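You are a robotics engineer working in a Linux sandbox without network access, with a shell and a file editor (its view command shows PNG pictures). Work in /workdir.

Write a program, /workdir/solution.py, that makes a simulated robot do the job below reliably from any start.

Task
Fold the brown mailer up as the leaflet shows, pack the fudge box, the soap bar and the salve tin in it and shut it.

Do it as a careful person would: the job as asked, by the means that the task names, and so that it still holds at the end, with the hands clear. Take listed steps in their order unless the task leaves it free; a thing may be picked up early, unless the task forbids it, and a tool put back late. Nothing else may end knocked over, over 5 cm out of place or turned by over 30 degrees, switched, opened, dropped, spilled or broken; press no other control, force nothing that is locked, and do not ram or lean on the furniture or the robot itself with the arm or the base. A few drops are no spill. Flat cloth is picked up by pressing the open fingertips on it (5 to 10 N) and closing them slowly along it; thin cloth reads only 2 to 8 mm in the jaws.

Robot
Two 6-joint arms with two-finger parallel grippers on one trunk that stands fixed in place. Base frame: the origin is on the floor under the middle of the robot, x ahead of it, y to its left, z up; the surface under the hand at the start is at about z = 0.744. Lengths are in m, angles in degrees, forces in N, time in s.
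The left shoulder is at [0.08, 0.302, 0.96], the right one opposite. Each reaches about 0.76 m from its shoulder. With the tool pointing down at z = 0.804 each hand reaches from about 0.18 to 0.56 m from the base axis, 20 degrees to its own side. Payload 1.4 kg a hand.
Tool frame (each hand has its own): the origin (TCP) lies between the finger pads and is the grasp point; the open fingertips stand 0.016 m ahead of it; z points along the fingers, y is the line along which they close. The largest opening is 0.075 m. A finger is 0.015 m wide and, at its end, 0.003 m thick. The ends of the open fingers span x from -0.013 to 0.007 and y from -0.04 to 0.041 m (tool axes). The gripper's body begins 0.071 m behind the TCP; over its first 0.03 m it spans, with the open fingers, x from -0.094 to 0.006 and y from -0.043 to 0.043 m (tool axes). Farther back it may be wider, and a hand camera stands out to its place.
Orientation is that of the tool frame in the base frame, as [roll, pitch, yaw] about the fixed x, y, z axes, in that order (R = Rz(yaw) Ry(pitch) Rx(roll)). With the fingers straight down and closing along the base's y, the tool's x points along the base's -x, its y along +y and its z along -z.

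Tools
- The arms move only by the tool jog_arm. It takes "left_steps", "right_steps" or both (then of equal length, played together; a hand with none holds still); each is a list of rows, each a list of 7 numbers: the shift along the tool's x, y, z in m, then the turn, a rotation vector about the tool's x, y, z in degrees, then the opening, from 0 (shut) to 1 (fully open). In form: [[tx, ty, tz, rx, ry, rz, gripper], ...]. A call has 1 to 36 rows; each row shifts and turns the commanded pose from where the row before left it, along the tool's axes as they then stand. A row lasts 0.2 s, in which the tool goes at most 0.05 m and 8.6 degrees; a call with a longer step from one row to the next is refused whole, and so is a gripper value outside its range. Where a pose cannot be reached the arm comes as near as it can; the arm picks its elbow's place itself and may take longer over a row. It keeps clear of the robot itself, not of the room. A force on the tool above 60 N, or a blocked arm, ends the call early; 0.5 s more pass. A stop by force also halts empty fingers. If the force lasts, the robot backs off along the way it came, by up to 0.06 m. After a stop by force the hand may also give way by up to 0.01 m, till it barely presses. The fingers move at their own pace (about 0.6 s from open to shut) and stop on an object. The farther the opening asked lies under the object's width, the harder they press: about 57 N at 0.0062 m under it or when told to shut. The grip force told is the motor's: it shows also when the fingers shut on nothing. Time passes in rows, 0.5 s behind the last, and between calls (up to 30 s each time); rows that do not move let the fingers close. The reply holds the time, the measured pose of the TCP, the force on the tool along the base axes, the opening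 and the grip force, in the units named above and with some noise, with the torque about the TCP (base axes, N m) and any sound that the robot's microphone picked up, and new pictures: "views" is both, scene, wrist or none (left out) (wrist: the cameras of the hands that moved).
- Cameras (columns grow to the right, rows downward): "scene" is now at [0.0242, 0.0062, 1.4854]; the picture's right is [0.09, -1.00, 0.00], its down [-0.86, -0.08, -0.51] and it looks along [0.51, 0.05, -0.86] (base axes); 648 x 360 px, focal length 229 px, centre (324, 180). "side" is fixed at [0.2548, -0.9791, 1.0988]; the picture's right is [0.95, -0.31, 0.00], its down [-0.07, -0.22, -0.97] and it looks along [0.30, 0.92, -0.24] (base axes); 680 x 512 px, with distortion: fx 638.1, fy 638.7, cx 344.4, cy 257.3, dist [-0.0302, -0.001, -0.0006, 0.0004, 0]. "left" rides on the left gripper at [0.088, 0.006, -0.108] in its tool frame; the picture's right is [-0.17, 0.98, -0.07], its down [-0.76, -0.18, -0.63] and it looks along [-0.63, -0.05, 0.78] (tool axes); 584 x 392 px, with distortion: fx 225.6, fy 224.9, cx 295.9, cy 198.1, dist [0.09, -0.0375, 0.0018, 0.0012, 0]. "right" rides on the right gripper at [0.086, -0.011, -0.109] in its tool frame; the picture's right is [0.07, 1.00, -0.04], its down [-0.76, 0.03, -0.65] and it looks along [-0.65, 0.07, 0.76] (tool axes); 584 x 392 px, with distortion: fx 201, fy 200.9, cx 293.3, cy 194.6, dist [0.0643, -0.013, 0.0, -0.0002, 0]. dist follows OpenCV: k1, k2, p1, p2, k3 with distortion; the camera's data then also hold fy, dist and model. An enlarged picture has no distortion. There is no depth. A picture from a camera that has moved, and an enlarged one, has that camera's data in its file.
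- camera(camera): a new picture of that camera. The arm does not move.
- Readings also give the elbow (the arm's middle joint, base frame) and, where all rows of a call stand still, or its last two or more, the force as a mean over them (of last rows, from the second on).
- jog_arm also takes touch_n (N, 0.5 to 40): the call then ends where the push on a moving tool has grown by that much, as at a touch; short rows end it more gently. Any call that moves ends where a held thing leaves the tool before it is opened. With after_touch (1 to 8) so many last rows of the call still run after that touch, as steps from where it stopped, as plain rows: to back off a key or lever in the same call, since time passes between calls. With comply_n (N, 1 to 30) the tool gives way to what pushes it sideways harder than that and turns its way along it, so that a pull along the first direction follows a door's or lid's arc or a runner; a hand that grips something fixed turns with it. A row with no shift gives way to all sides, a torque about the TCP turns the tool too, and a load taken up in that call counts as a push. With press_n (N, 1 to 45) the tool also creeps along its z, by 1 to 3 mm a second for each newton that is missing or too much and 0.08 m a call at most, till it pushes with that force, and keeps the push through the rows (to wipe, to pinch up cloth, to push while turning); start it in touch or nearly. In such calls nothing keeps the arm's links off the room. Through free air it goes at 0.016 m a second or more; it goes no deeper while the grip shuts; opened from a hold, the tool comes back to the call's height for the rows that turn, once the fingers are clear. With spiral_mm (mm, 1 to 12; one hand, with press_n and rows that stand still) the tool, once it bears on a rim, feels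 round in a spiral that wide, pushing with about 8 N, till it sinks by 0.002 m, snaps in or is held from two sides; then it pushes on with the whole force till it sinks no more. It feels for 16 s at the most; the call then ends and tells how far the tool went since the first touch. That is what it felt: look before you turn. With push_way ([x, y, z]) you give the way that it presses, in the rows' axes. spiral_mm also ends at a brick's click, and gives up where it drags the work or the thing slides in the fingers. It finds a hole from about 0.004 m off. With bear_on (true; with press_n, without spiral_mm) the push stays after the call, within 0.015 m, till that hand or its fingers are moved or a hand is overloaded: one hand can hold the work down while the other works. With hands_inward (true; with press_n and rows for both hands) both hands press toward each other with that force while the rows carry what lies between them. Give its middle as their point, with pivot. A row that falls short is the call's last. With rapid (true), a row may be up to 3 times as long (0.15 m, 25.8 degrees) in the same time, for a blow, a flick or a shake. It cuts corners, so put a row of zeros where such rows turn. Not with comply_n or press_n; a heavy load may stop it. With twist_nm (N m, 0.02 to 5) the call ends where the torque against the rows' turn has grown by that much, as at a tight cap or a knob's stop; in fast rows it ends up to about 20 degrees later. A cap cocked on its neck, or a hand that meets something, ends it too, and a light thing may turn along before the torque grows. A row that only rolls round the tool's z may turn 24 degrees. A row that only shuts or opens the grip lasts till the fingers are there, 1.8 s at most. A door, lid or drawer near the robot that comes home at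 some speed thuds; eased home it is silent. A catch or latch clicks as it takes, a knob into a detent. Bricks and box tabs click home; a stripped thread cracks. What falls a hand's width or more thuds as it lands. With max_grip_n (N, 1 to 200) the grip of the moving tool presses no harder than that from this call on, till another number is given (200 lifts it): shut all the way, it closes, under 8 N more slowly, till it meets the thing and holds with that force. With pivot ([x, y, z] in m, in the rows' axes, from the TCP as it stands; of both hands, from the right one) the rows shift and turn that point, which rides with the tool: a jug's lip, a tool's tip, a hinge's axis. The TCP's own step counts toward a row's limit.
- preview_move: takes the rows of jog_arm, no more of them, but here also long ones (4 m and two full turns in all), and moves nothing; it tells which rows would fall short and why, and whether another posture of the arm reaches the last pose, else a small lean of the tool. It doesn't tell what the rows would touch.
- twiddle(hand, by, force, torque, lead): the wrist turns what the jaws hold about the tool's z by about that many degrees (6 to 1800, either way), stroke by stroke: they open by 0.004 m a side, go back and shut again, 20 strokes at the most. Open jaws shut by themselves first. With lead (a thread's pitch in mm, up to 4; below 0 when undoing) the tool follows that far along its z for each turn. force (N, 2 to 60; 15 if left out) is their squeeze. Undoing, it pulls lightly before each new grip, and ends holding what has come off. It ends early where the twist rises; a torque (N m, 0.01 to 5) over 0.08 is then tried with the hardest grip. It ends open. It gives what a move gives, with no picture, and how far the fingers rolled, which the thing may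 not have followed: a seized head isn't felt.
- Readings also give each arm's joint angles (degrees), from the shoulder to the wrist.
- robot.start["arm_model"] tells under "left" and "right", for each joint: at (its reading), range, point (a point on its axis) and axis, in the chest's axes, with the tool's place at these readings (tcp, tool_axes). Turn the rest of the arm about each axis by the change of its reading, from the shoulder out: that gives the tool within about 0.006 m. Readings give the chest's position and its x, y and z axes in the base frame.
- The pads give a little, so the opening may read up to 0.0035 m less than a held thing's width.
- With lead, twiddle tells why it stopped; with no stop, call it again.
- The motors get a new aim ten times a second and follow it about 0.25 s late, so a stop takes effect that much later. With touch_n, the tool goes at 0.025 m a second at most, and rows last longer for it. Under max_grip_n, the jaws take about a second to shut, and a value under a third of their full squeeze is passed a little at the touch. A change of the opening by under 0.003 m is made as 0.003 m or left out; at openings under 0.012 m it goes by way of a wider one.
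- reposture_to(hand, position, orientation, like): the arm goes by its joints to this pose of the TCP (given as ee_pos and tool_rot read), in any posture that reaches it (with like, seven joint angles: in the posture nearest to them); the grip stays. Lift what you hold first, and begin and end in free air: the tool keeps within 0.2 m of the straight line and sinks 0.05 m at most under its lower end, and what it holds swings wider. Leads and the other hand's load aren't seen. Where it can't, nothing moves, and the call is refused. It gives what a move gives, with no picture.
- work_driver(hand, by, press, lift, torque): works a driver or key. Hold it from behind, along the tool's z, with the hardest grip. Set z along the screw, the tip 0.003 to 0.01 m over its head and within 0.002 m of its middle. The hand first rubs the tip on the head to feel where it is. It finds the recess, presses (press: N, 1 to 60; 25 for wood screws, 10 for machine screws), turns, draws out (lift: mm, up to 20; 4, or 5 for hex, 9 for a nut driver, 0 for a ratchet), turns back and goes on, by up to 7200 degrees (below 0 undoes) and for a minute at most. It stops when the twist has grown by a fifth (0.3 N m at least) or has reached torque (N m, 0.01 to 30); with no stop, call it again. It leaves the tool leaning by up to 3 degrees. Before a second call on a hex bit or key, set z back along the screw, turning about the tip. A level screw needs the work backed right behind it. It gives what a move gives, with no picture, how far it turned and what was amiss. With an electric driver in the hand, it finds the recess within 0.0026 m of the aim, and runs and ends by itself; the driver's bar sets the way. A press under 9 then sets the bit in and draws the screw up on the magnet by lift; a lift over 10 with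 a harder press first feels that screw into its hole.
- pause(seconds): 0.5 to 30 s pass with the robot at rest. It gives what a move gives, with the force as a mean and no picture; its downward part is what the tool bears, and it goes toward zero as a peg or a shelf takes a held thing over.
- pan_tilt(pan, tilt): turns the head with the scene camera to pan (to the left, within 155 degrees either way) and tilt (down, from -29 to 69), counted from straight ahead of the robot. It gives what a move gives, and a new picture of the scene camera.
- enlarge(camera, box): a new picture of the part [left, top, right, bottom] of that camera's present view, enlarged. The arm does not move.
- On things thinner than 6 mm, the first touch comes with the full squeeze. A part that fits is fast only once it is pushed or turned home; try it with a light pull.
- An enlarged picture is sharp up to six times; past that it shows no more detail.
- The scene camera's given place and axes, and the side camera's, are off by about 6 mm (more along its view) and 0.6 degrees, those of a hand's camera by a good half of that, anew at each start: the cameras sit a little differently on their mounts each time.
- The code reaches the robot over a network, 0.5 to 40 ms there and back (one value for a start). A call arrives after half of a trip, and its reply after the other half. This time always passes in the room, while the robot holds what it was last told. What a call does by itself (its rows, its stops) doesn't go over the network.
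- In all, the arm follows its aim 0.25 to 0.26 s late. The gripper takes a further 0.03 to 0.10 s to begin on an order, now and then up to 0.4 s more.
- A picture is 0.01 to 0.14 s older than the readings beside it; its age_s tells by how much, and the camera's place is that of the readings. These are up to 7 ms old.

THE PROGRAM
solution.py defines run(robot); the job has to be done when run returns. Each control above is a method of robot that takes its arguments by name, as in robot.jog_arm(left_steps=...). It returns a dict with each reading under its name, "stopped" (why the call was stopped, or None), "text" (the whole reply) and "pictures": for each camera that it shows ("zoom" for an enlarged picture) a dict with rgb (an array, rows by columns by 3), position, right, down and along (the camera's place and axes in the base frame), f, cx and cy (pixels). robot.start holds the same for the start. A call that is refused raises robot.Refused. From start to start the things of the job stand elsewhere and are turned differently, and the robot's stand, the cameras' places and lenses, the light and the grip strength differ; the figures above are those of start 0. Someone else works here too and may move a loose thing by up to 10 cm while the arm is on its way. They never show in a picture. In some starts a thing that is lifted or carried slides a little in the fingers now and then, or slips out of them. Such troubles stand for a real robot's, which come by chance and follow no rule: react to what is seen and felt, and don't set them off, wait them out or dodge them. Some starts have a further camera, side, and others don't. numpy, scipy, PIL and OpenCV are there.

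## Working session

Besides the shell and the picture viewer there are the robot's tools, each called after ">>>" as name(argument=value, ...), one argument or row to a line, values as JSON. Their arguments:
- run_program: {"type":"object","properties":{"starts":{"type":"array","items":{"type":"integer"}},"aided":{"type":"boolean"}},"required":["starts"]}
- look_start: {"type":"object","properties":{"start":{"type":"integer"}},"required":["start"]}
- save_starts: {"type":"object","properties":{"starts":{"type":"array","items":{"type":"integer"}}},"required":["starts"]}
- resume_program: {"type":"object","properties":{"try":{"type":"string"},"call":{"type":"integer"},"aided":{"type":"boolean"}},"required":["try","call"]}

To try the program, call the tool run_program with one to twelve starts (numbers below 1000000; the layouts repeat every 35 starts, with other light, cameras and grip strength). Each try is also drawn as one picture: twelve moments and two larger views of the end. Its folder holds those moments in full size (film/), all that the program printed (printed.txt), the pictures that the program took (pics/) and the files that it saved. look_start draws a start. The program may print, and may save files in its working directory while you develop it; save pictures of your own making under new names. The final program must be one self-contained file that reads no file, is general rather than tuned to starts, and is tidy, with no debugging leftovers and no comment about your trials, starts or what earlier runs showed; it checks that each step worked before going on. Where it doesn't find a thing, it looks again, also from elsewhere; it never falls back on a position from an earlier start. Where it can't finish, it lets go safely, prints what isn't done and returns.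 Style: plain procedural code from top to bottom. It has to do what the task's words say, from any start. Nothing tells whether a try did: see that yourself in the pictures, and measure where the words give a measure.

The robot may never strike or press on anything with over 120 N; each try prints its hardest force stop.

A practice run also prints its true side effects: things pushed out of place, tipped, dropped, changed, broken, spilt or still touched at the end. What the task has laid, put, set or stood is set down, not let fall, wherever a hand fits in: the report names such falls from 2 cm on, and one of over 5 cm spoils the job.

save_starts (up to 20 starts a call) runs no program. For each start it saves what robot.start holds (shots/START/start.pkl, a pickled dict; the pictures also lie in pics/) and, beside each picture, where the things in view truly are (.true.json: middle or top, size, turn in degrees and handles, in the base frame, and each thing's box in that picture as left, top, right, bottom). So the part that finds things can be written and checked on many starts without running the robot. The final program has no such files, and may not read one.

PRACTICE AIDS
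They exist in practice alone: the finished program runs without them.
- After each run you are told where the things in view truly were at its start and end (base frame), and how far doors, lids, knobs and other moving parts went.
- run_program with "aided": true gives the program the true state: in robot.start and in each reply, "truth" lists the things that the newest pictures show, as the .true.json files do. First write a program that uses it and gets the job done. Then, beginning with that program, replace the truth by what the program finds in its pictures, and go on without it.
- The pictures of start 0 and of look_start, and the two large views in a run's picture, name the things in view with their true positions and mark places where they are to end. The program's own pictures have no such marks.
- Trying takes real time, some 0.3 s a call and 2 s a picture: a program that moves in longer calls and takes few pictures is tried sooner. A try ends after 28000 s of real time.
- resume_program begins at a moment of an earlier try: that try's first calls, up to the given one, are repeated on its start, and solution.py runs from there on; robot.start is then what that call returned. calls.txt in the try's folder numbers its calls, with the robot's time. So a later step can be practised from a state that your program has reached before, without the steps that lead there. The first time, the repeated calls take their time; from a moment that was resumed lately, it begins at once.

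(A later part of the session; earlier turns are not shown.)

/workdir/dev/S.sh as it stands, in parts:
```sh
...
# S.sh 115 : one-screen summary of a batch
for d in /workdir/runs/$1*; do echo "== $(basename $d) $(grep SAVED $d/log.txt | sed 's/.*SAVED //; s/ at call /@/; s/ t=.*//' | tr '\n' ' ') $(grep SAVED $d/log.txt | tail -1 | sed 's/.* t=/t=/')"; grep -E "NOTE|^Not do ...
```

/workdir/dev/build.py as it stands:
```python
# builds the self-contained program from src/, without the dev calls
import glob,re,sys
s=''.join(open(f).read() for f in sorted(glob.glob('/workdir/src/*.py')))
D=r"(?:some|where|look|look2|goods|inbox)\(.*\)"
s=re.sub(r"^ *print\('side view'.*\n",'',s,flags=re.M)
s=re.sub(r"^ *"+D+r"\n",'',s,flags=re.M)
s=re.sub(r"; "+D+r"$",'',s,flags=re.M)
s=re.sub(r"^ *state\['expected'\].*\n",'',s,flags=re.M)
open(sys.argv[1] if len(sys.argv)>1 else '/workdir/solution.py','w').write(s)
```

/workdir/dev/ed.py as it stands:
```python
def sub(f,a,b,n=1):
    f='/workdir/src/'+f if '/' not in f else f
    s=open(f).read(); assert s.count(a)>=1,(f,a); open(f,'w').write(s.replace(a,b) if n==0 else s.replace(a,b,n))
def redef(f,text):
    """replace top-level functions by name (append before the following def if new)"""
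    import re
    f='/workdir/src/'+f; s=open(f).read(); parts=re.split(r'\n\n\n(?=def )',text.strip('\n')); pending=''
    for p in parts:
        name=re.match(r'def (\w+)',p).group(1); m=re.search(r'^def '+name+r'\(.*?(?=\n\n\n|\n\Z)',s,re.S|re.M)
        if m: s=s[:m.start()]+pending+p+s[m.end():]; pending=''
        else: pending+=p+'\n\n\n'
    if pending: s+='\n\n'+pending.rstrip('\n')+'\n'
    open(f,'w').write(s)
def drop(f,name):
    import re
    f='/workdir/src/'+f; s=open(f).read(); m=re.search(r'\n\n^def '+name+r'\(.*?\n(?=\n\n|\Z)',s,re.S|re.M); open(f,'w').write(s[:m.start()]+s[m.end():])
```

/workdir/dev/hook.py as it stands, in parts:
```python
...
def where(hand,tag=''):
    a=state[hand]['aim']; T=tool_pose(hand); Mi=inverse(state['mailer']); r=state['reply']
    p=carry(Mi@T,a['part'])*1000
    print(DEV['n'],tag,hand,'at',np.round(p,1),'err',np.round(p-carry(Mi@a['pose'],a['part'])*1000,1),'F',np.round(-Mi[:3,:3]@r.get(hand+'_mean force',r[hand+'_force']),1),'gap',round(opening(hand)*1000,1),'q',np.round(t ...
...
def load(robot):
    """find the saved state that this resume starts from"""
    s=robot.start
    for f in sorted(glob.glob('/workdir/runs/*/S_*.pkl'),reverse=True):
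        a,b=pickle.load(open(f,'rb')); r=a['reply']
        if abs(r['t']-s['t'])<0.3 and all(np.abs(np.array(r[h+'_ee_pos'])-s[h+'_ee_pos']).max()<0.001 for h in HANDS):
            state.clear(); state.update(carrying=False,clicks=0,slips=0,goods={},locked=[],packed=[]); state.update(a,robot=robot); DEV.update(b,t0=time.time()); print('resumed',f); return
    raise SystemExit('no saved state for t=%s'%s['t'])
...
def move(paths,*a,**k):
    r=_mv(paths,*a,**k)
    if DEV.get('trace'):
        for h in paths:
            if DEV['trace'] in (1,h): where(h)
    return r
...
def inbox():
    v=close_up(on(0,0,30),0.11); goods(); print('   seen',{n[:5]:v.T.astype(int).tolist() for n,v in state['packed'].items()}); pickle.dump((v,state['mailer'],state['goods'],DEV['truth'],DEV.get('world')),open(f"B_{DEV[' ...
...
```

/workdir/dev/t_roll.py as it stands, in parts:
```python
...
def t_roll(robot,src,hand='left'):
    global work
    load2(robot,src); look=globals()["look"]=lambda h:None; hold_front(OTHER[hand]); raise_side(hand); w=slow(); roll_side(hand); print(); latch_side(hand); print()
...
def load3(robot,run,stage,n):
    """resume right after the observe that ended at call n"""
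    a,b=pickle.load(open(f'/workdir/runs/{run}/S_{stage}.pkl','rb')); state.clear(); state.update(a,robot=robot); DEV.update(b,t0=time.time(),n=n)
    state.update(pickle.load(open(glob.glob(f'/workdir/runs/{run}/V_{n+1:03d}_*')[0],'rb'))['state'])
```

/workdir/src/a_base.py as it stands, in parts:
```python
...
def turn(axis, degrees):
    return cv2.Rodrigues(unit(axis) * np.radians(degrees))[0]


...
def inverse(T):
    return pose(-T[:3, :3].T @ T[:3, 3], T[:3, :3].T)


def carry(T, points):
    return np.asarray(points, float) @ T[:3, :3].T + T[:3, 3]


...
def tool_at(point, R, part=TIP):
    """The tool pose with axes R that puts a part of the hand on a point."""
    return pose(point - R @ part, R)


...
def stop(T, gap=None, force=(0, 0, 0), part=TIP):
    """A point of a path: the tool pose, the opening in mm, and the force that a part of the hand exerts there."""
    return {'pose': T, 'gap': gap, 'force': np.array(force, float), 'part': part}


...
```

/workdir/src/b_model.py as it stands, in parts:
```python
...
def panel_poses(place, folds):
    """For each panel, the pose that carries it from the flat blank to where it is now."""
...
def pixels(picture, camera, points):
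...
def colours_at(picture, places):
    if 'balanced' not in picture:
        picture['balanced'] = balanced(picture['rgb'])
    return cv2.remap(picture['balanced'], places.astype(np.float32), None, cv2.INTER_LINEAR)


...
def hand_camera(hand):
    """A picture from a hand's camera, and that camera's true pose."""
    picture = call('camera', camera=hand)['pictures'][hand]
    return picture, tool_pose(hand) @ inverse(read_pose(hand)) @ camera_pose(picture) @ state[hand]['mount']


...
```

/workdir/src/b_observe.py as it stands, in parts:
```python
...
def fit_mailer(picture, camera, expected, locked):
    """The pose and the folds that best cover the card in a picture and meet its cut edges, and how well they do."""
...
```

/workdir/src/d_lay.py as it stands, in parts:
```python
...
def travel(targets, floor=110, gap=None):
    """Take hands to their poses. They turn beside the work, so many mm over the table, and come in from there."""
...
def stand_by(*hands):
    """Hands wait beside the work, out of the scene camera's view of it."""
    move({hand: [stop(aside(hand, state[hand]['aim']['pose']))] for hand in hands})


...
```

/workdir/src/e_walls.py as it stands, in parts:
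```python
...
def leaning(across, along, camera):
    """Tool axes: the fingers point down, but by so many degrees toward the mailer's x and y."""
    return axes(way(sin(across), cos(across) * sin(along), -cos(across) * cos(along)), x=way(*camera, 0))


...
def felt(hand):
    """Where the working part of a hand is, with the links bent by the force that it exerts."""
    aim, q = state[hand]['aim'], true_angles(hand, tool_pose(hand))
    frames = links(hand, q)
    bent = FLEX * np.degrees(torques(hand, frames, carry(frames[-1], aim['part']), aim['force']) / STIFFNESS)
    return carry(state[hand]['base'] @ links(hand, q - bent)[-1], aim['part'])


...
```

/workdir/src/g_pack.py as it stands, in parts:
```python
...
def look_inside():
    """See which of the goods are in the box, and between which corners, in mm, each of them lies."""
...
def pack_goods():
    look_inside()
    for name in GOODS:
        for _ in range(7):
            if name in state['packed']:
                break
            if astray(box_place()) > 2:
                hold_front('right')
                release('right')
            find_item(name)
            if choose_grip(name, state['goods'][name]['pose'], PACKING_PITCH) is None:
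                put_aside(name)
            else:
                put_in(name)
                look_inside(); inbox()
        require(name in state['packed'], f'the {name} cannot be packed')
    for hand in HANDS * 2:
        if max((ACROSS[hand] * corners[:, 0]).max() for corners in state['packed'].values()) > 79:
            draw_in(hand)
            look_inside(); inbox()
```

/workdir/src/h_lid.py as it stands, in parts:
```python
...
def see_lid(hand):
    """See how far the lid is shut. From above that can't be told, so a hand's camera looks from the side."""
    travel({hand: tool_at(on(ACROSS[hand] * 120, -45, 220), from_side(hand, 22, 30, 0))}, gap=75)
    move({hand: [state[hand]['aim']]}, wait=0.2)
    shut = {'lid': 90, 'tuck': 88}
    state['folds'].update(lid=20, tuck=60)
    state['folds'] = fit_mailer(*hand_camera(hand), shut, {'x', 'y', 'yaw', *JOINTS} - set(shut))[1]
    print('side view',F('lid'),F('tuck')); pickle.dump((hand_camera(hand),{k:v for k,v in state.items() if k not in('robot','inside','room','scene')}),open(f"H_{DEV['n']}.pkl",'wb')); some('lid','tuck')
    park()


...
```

```bash
cd /workdir && python3 - <<'E'
exec(open('/workdir/dev/ed.py').read())
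redef('g_pack.py','''
def outer_edge(hand):
    """How far the goods reach toward the wall on a hand's side, in mm."""
    return max((ACROSS[hand] * corners[:, 0]).max() for corners in state['packed'].values())


def draw_in(hand):
    """Shut fingertips go down by the wall on the hand's side, and draw the goods clear of where the wing comes down."""
    s = ACROSS[hand]
    R = turn(way(0, -s, 0), 19) @ leaning(0, PACKING_PITCH[0], (0, -1))

    def at(x, z, newtons=0.0, y=7):
        return stop(tool_at(on(s * x, y, z), R), force=-newtons * Z)

    def reached():
        return 1000 * s * carry(inverse(state['mailer']), felt(hand))[0]

    way_in = [at(70, 85, y=-13), at(70, 85), at(72, 65)]
    travel({hand: way_in[0]['pose']}, gap=0)
    move({hand: way_in + [at(83, 44), at(87, 34), at(87, 26), at(87, 23, 1), at(87, 23, 2)]}, speed=0.1, wait=0.4)
    goal = min(79, reached() + 76 - outer_edge(hand))
    where(hand)
    for x in range(81, 53, -3):
        move({hand: [at(x, 23, 2)]}, speed=0.03)
        where(hand)
        if reached() < goal:
            break
    move({hand: [at(goal, 23, 2), at(goal, 23), at(goal, 40)] + way_in[::-1]}, speed=0.1)
    stand_by(hand)
''')
sub('g_pack.py','''    for hand in HANDS * 2:
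        if max((ACROSS[hand] * corners[:, 0]).max() for corners in state['packed'].values()) > 79:
            draw_in(hand)
            look_inside(); inbox()
''','''    for hand in HANDS * 3:
        if outer_edge(hand) > 79:
            draw_in(hand)
            look_inside(); inbox()
''')
E
sed -n 553,562p runs/155_start137/calls.txt | tr '\n' ';'; ls runs/155_start137/V_55* runs/155_start137/H_*; cat > solution.py <<'E'
exec(open('/workdir/dev/hook.py').read()); exec(open('/workdir/dev/t_roll.py').read())
def run(robot):
    load3(robot,'155_start137','box',555); pack_goods()
E
```

```text
553 705.2 s jog_arm;554 705.2 s camera;555 705.2 s enlarge;556 705.6 s camera;557 705.6 s enlarge;558 705.7 s enlarge;559 705.7 s camera;560 710.6 s jog_arm;561 714.7 s jog_arm;562 716.4 s jog_arm;runs/155_start137/H_679.pkl
runs/155_start137/V_556_look_inside.pkl
```

>>> resume_program(
  try="155_start137",
  call=556,
  aided=true,
)

```text
start 137: the program ran to its end; ended at 721 s after 19 calls; force stops 0; side effects: none; picture: runs/160_start137/film.png
truly, at the start (base frame, m): brown mailer middle [0.464, 0.019, 0.741], turned 155.0 degrees; fudge box middle [0.298, -0.293, 0.75], turned -94.0 degrees; brown mailer inside top [0.462, 0.015, 0.742], turned 155.0 degrees; soap bar middle [0.305, 0.357, 0.748], turned -25.0 degrees; salve tin middle [0.531, 0.307, 0.748], turned 143.0 degrees; brown mailer right back ear middle [0.316, -0.012, 0.741], turned to 0.0 degrees (shut 90.0, open 0.0); brown mailer right lid wing middle [0.287, -0.099, 0.741], turned to 0.0 degrees (shut 90.0, open 0.0); brown mailer right wall top middle [0.313, 0.089, 0.741], turned to 0.0 degrees (shut 90.0, open 0.0); brown mailer right outer wall middle [0.345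, 0.074, 0.741], turned to -0.0 degrees (shut 90.0, open 0.0); brown mailer right inner wall middle [0.281, 0.104, 0.741], turned to 0.0 degrees (shut 90.0, open 0.0); brown mailer lid middle [0.388, -0.146, 0.741], turned to -0.0 degrees (shut 90.0, open 0.0); brown mailer back wall middle [0.425, -0.064, 0.741], turned to -0.0 degrees (shut 90.0, open 0.0); brown mailer right front ear middle [0.392, 0.152, 0.741], turned to -0.0 degrees (shut 90.0, open 0.0); brown mailer tuck flap middle [0.351, -0.224, 0.741], turned to -0.0 degrees (shut 90.0, open 0.0); brown mailer front wall middle [0.503, 0.101, 0.741], turned to 0.0 degrees (shut 90.0, open 0.0); brown mailer left lid wing middle [0.488, -0.193, 0.741], turned to 0.0 degrees (shut 90.0, open 0.0)
truly, at the end (base frame, m): brown mailer middle [0.42, -0.007, 0.741], turned -90.0 degrees; fudge box middle [0.419, 0.049, 0.753], turned 1.0 degrees; brown mailer inside top [0.424, -0.007, 0.742], turned -90.0 degrees; soap bar middle [0.428, -0.063, 0.751], turned 0.0 degrees; salve tin middle [0.422, -0.01, 0.751], turned 138.0 degrees; brown mailer left wall top middle [0.419, 0.088, 0.805], turned to 93.6 degrees (shut 90.0, open 0.0); brown mailer left lid wing middle [0.484, 0.104, 0.863], turned to 0.1 degrees (shut 90.0, open 0.0); brown mailer left outer wall middle [0.419, 0.091, 0.773], turned to 89.6 degrees (shut 90.0, open 0.0); brown mailer left front ear middle [0.386, 0.088, 0.772], turned to 89.5 degrees (shut 90.0, open 0.0); brown mailer right wall top middle [0.42, -0.102, 0.805], turned to 92.7 degrees (shut 90.0, open 0.0); brown mailer left inner wall middle [0.419, 0.084, 0.773], turned to 85.8 degrees (shut 90.0, open 0.0); brown mailer right lid wing middle [0.485, -0.118, 0.863],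 turned to 0.1 degrees (shut 90.0, open 0.0); brown mailer right outer wall middle [0.421, -0.106, 0.773], turned to 89.6 degrees (shut 90.0, open 0.0); brown mailer left back ear middle [0.452, 0.088, 0.772], turned to 89.5 degrees (shut 90.0, open 0.0); brown mailer right front ear middle [0.387, -0.102, 0.772], turned to 89.5 degrees (shut 90.0, open 0.0); brown mailer right inner wall middle [0.42, -0.099, 0.773], turned to 86.7 degrees (shut 90.0, open 0.0)
truly, parts that move: brown mailer right back ear turns from 90 (shut) to 0 (open) degrees: 0 at the start, -75.7 to 155.4 on the way, 89.5 at the end; brown mailer right lid wing turns from 90 (shut) to 0 (open) degrees: 0 at the start, 0 to 0.1 on the way, 0.1 at the end; brown mailer right wall top turns from 90 (shut) to 0 (open) degrees: 0 at the start, -0.3 to 98.3 on the way, 92.7 at the end; brown mailer right outer wall turns from 90 (shut) to 0 (open) degrees: -0 at the start, -0 to 90.4 on the way, 89.6 at the end; brown mailer right inner wall turns from 90 (shut) to 0 (open) degrees: 0 at the start, 0 to 117.7 on the way, 86.7 at the end; brown mailer lid turns from 90 (shut) to 0 (open) degrees: -0 at the start, -17.9 to 8.5 on the way, -4 at the end; brown mailer back wall turns from 90 (shut) to 0 (open) degrees: -0 at the start, -0 to 162 on the way, 89.4 at the end; brown mailer right front ear turns from 90 (shut) to 0 (open) degrees: -0 at the start, -76.6 to 161.9 on the way, 89.5 at the end
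look_inside 557 t=705 moved 0,0,0.0  | err -0.9,0.6,0.8 true lwt=94 liw=86 lw=0
561  right at [86.1  7.2 26.6] err [-0.9  0.2  3.6] F [ 0.3  0.6 -5.4] gap 0.0 q [ 40.  39. 106.  16. 124.  28.]
562  right at [83.8  6.4 26.3] err [ 2.8 -0.6  3.3] F [-2.8  2.  -4.7] gap 0.0 q [ 41.  40. 104.  18. 125.  28.]
563  right at [83.4  6.7 26.3] err [ 5.4 -0.3  3.3] F [-1.6  1.  -4.9] gap 0.0 q [ 41.  41. 104.  18. 126.  28.]
564  right at [80.1  8.1 27. ] err [5.1 1.1 4. ] F [-3.2  0.5 -2.6] gap 0.0 q [ 42.  41. 103.  19. 126.  29.]
565  right at [77.4  8.9 26.5] err [5.4 1.9 3.5] F [-1.6  1.4 -4. ] gap 0.0 q [ 42.  42. 102.  19. 126.  29.]
566  right at [73.8  8.8 26.7] err [4.8 1.8 3.7] F [-2.7  0.8 -3.4] gap 0.0 q [ 42.  42. 102.  20. 126.  30.]
look_inside 570 t=721 moved 0,0,0.0  match 0.96 | err -0.6,0.6,0.7 true lwt=94 liw=86 lw=0 riw=87
   goods [('fudge', [-56, 0, 14], 91, 0), ('soap', [56, 8, 12], 90, 0), ('salve', [3, 2, 12], -132, 0)]
   seen {'soap ': [[31, 78], [-31, 40]], 'salve': [[-23, 27], [-24, 25]], 'fudge': [[-77, -33], [-35, 48]]}
```

```bash
cd /workdir && cat > dev/h2.py <<'E'
exec(open('/workdir/dev/hook.py').read())
import sys
ims=[]
for f in sys.argv[1:]:
    (pic,cam),st=pickle.load(open(f,'rb')); state.update(st)
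    im=cv2.resize(pic['rgb'][...,::-1],None,fx=2,fy=2)
    P=panel_poses(state['mailer'],state['folds'])
    for n in ('lid','front wall','right outer wall'):
        cv2.polylines(im,[(2*pixels(pic,cam,carry(P[n],PANELS[n]['outline']))).astype(np.int32)],True,(0,255,0),1)
    c=2*pixels(pic,cam,on(0,0,50)).astype(int); x=np.clip(c[0]-250,0,1168-500); y=np.clip(c[1]-250,0,784-500)
    ims.append(np.vstack([cv2.resize(pic['rgb'][...,::-1],None,fx=2,fy=2)[y:y+500,x:x+500],im[y:y+500,x:x+500]]))
cv2.imwrite('/workdir/pics/m.png',np.hstack(ims))
E
ls runs/*/H_* | wc -l; python3 dev/h2.py runs/155_start137/H_* runs/155_start130/H_* runs/155_start136/H_*
```

```text
64
```

View /workdir/pics/m.png

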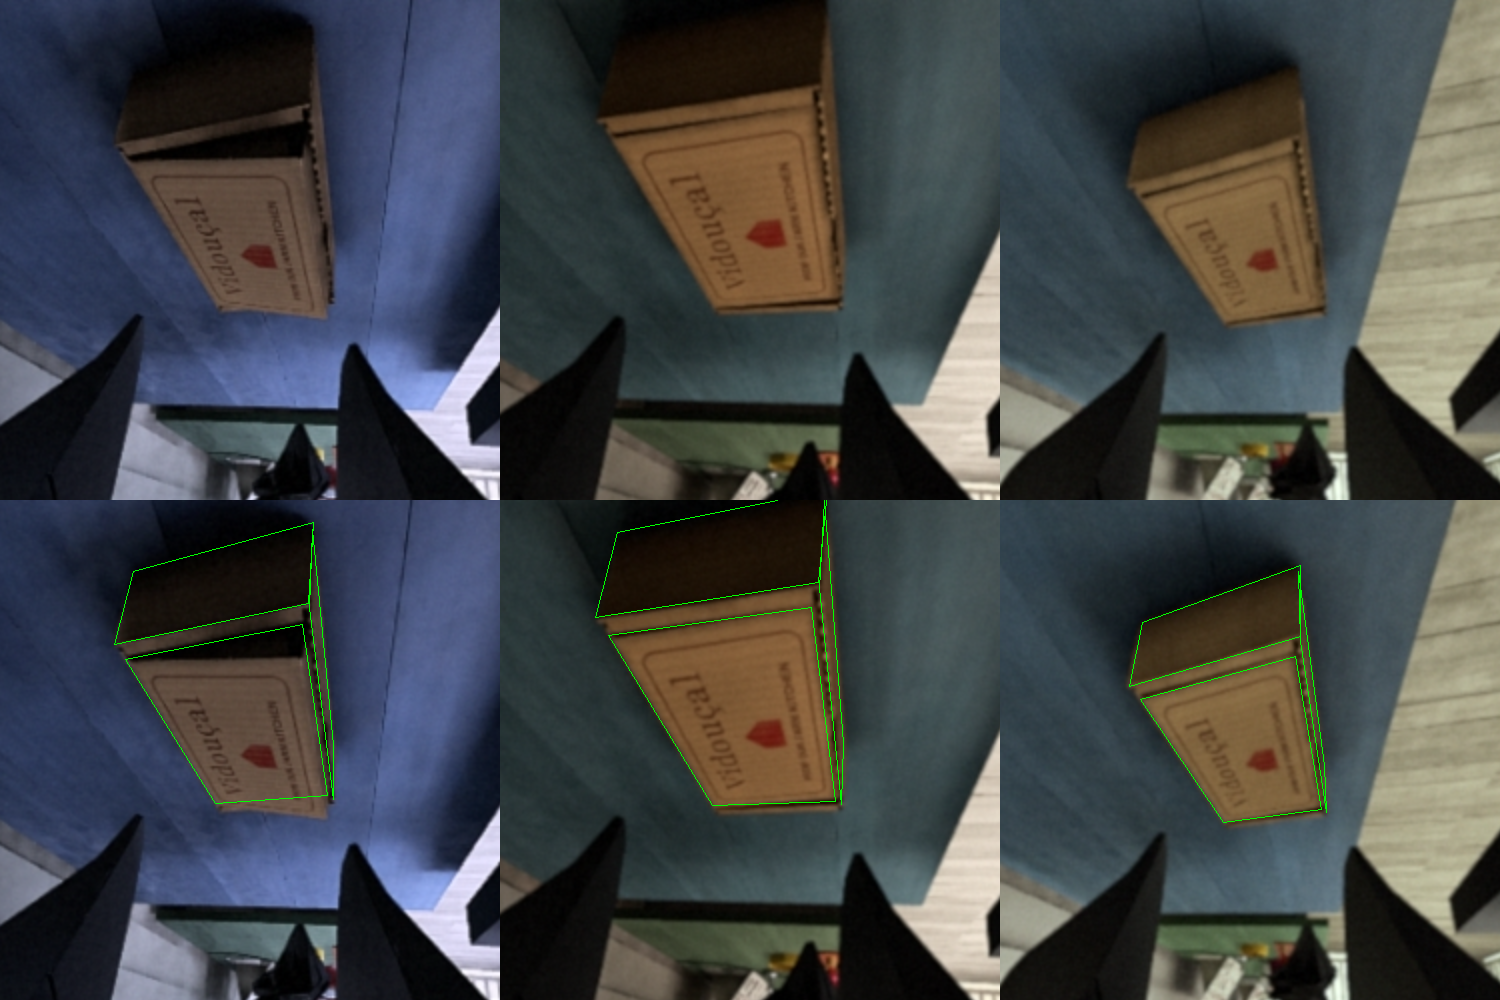

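```bash
cd /workdir && cat > dev/h3.py <<'E'
exec(open('/workdir/dev/hook.py').read())
for f in sorted(glob.glob('runs/*/H_*')):
    (pic,cam),st=pickle.load(open(f,'rb')); state.update(st)
    L=lambda pts: np.median(colours_at(pic,pixels(pic,cam,pts))[...,0],0)
    row=L([[on(x,y,68) for x in range(30,94)] for y in range(-45,-25)]); wall=np.median(L([[on(100,y,z) for y in range(-30,30,5)] for z in (30,40)]))
    top=np.percentile(row,75)
    try: t=[l for l in open(os.path.dirname(f)+'/log.txt').read().split('side view')[1:]][-1].split('\n'); t=t[0]+t[1]
    except Exception: t=''
    print(f[5:-4].replace('start',''),(row<0.6*top).sum(),f'{wall/top:.2f}',' '.join(t.split()),end=' | ')
E
python3 dev/h3.py
```

```text
110_28/H_641 36 0.00 fw=92 bw=89 l=88 t=87 lfe=90 lbe=90 low=90 lwt=90 liw=90 lw=94 rfe=90 rbe=90 row=90 rwt=90 riw=90 rw=102 l=47 t=63 | 110_28/H_681 0 0.00 fw=92 bw=89 l=88 t=87 lfe=90 lbe=90 low=90 lwt=90 liw=90 lw=94 rfe=90 rbe=90 row=90 rwt=90 riw=90 rw=102 l=47 t=63 | 113_28/H_683 23 0.61 fw=89 bw=90 l=78 t=96 lfe=90 lbe=90 low=90 lwt=90 liw=90 lw=95 rfe=90 rbe=90 row=90 rwt=90 riw=90 rw=94 l=77 t=100 | 114_28/H_628 1 0.55 fw=89 bw=91 l=89 t=88 lfe=90 lbe=90 low=90 lwt=90 liw=90 lw=92 rfe=90 rbe=90 row=90 rwt=90 riw=90 rw=92 l=91 t=88 | 115_70/H_539 19 1.08 fw=91 bw=90 l=90 t=84 lfe=90 lbe=90 low=90 lwt=90 liw=90 lw=92 rfe=90 rbe=90 row=90 rwt=90 riw=90 rw=91 l=35 t=69 | 115_70/H_592 0 1.03 fw=91 bw=90 l=90 t=84 lfe=90 lbe=90 low=90 lwt=90 liw=90 lw=92 rfe=90 rbe=90 row=90 rwt=90 riw=90 rw=91 l=35 t=69 | 115_71/H_535 1 0.59 fw=90 bw=90 l=90 t=89 lfe=90 lbe=90 low=90 lwt=90 liw=90 lw=92 rfe=90 rbe=90 row=90 rwt=90 riw=90 rw=92 l=91 t=88 | 115_72/H_537 1 0.60 fw=90 bw=90 l=90 t=88 lfe=90 lbe=90 low=90 lwt=90 liw=90 lw=90 rfe=90 rbe=90 row=90 rwt=90 riw=90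 rw=92 l=91 t=88 | 115_73/H_548 19 0.72 fw=90 bw=90 l=79 t=97 lfe=90 lbe=90 low=90 lwt=90 liw=90 lw=90 rfe=90 rbe=90 row=90 rwt=90 riw=90 rw=94 l=78 t=99 | 117_74/H_575 0 0.44 89.5 87.5 l=91 t=88 | 117_75/H_718 0 0.33 90.0 89.5 l=91 t=88 | 117_79/H_598 0 0.61 90.0 89.0 l=91 t=88 | 117_81/H_542 0 0.32 90.0 91.5 l=91 t=88 | 117_85/H_600 1 0.27 89.5 86.0 l=91 t=88 | 117_86/H_636 1 0.56 89.5 88.0 l=91 t=88 | 123_93/H_693 0 0.29 89.5 92.0 l=91 t=88 | 142_100/H_593 1 0.60 89.5 88.0 l=91 t=88 | 142_102/H_577 0 0.26 90.0 84.5 l=91 t=88 | 142_102/H_590 1 0.27 90.0 84.5 l=91 t=88 | 142_103/H_647 0 0.54 89.75 85.25 l=91 t=88 | 142_105/H_533 2 0.13 89.5 89.0 l=91 t=88 | 142_108/H_544 1 0.17 91.0 84.0 l=91 t=88 | 142_119/H_699 0 0.52 89.5 88.5 l=91 t=88 | 142_132/H_543 4 0.49 90.5 84.0 l=91 t=88 | 142_96/H_603 0 0.37 89.5 87.5 l=91 t=88 | 142_99/H_610 2 0.40 89.5 88.0 l=91 t=88 | 149_122/H_633 0 0.49 77.5 93.0 l=76 t=100 | 149_122/H_667 28 0.26 77.5 93.0 l=76 t=100 | 149_122/H_682 25 0.27 77.5 93.0 l=76 t=100 | 149_122/H_697 27 0.25 77.5 93.0 l=76 t=100 | 149_122/H_712 24 0.27 77.5 93.0 l=76 t=100 | 149_122/H_727 24 0.24 77.5 93.0 l=76 t=100 | 149_122/H_742 25 0.26 77.5 93.0 l=76 t=100 | 149_122/H_757 25 0.25 77.5 93.0 l=76 t=100 | 149_122/H_772 25 0.25 77.5 93.0 l=76 t=100 | 149_122/H_787 25 0.25 77.5 93.0 l=76 t=100 | 149_123/H_615 2 0.46 89.5 88.5 l=91 t=88 | 149_124/H_605 2 0.53 90.0 88.0 l=91 t=88 | 149_125/H_581 0 0.55 89.5 86.0 l=91 t=88 | 149_127/H_626 0 0.37 91.0 83.5 l=91 t=88 | 149_129/H_582 1 0.57 89.5 88.0 l=91 t=88 | 149_161/H_1019 38 1.34 49.0 75.0 t=73 l=48 | 149_161/H_736 36 2.21 49.0 75.0 t=73 l=48 | 149_161/H_770 30 0.91 49.0 75.0 t=73 l=48 | 149_161/H_785 38 1.78 49.0 75.0 t=73 l=48 | 149_161/H_800 39 2.22 49.0 75.0 t=73 l=48 | 149_161/H_834 38 2.26 49.0 75.0 t=73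 l=48 | 149_161/H_868 37 2.61 49.0 75.0 t=73 l=48 | 149_161/H_902 36 1.67 49.0 75.0 t=73 l=48 | 149_161/H_917 36 1.88 49.0 75.0 t=73 l=48 | 149_161/H_951 36 2.21 49.0 75.0 t=73 l=48 | 149_161/H_985 38 1.57 49.0 75.0 t=73 l=48 | 149_78/H_614 0 0.54 89.5 88.5 l=91 t=88 | 149_96/H_606 2 0.37 89.5 86.0 l=91 t=88 | 155_130/H_773 0 0.20 89.5 88.5 l=91 t=88 | 155_131/H_601 2 0.38 89.5 88.0 l=91 t=88 | 155_135/H_610 0 0.35 90.5 88.0 l=91 t=88 | 155_136/H_625 0 0.51 90.0 88.0 l=91 t=88 | 155_137/H_679 22 0.22 90.0 88.5 l=78 t=99 | 155_138/H_649 2 0.51 90.0 88.0 l=91 t=88 | 155_139/H_606 0 0.50 89.5 88.0 l=91 t=88 | 155_140/H_578 0 0.53 90.0 88.5 l=91 t=88 | 155_141/H_586 1 0.40 89.5 88.0 l=91 t=88 | 155_142/H_589 2 0.56 90.5 88.0 l=91 t=88 | 
```

```bash
cd /workdir && python3 - <<'E'
exec(open('/workdir/dev/ed.py').read())
sub('h_lid.py','''    shut = {'lid': 90, 'tuck': 88}
    state['folds'].update(lid=20, tuck=60)
    state['folds'] = fit_mailer(*hand_camera(hand), shut, {'x', 'y', 'yaw', *JOINTS} - set(shut))[1]
''','''    (picture, camera), shut = hand_camera(hand), {'lid': 90, 'tuck': 88}
    state['folds'].update(lid=20, tuck=60)
    state['folds'] = fit_mailer(picture, camera, shut, {'x', 'y', 'yaw', *JOINTS} - set(shut))[1]
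    seam = [[on(ACROSS[hand] * x, y, 68) for x in range(30, 94)] for y in range(-45, -25)]
    light = np.median(colours_at(picture, pixels(picture, camera, seam))[..., 0], 0)
    gape = (light < 0.6 * np.percentile(light, 75)).sum()    # mm of dark wedge along a lid that stands ajar
    state['folds']['lid'] = min(state['folds']['lid'], 91 - 0.55 * gape)
''')
E
python3 dev/build.py && python3 -c "
import ast,builtins,sys
s=open('/workdir/solution.py').read(); t=ast.parse(s)
names={n.id for n in ast.walk(t) if isinstance(n,ast.Name) and isinstance(n.ctx,ast.Load)}
defs={n.id for n in ast.walk(t) if isinstance(n,ast.Name) and not isinstance(n.ctx,ast.Load)}|{n.name for n in ast.walk(t) if isinstance(n,(ast.FunctionDef,ast.ExceptHandler))}|{n.arg for n in ast.walk(t) if isinstance(n,ast.arg)}|{(n.asname or n.name) for n in ast.walk(t) if isinstance(n,ast.alias)}
print('undefined',names-defs-set(dir(builtins))); print('unused',defs-names)
" | tee /dev/null; cp solution.py hist/161.py
```

```text
undefined set()
unused {None, 'CREASE', '_', 'run'}
```

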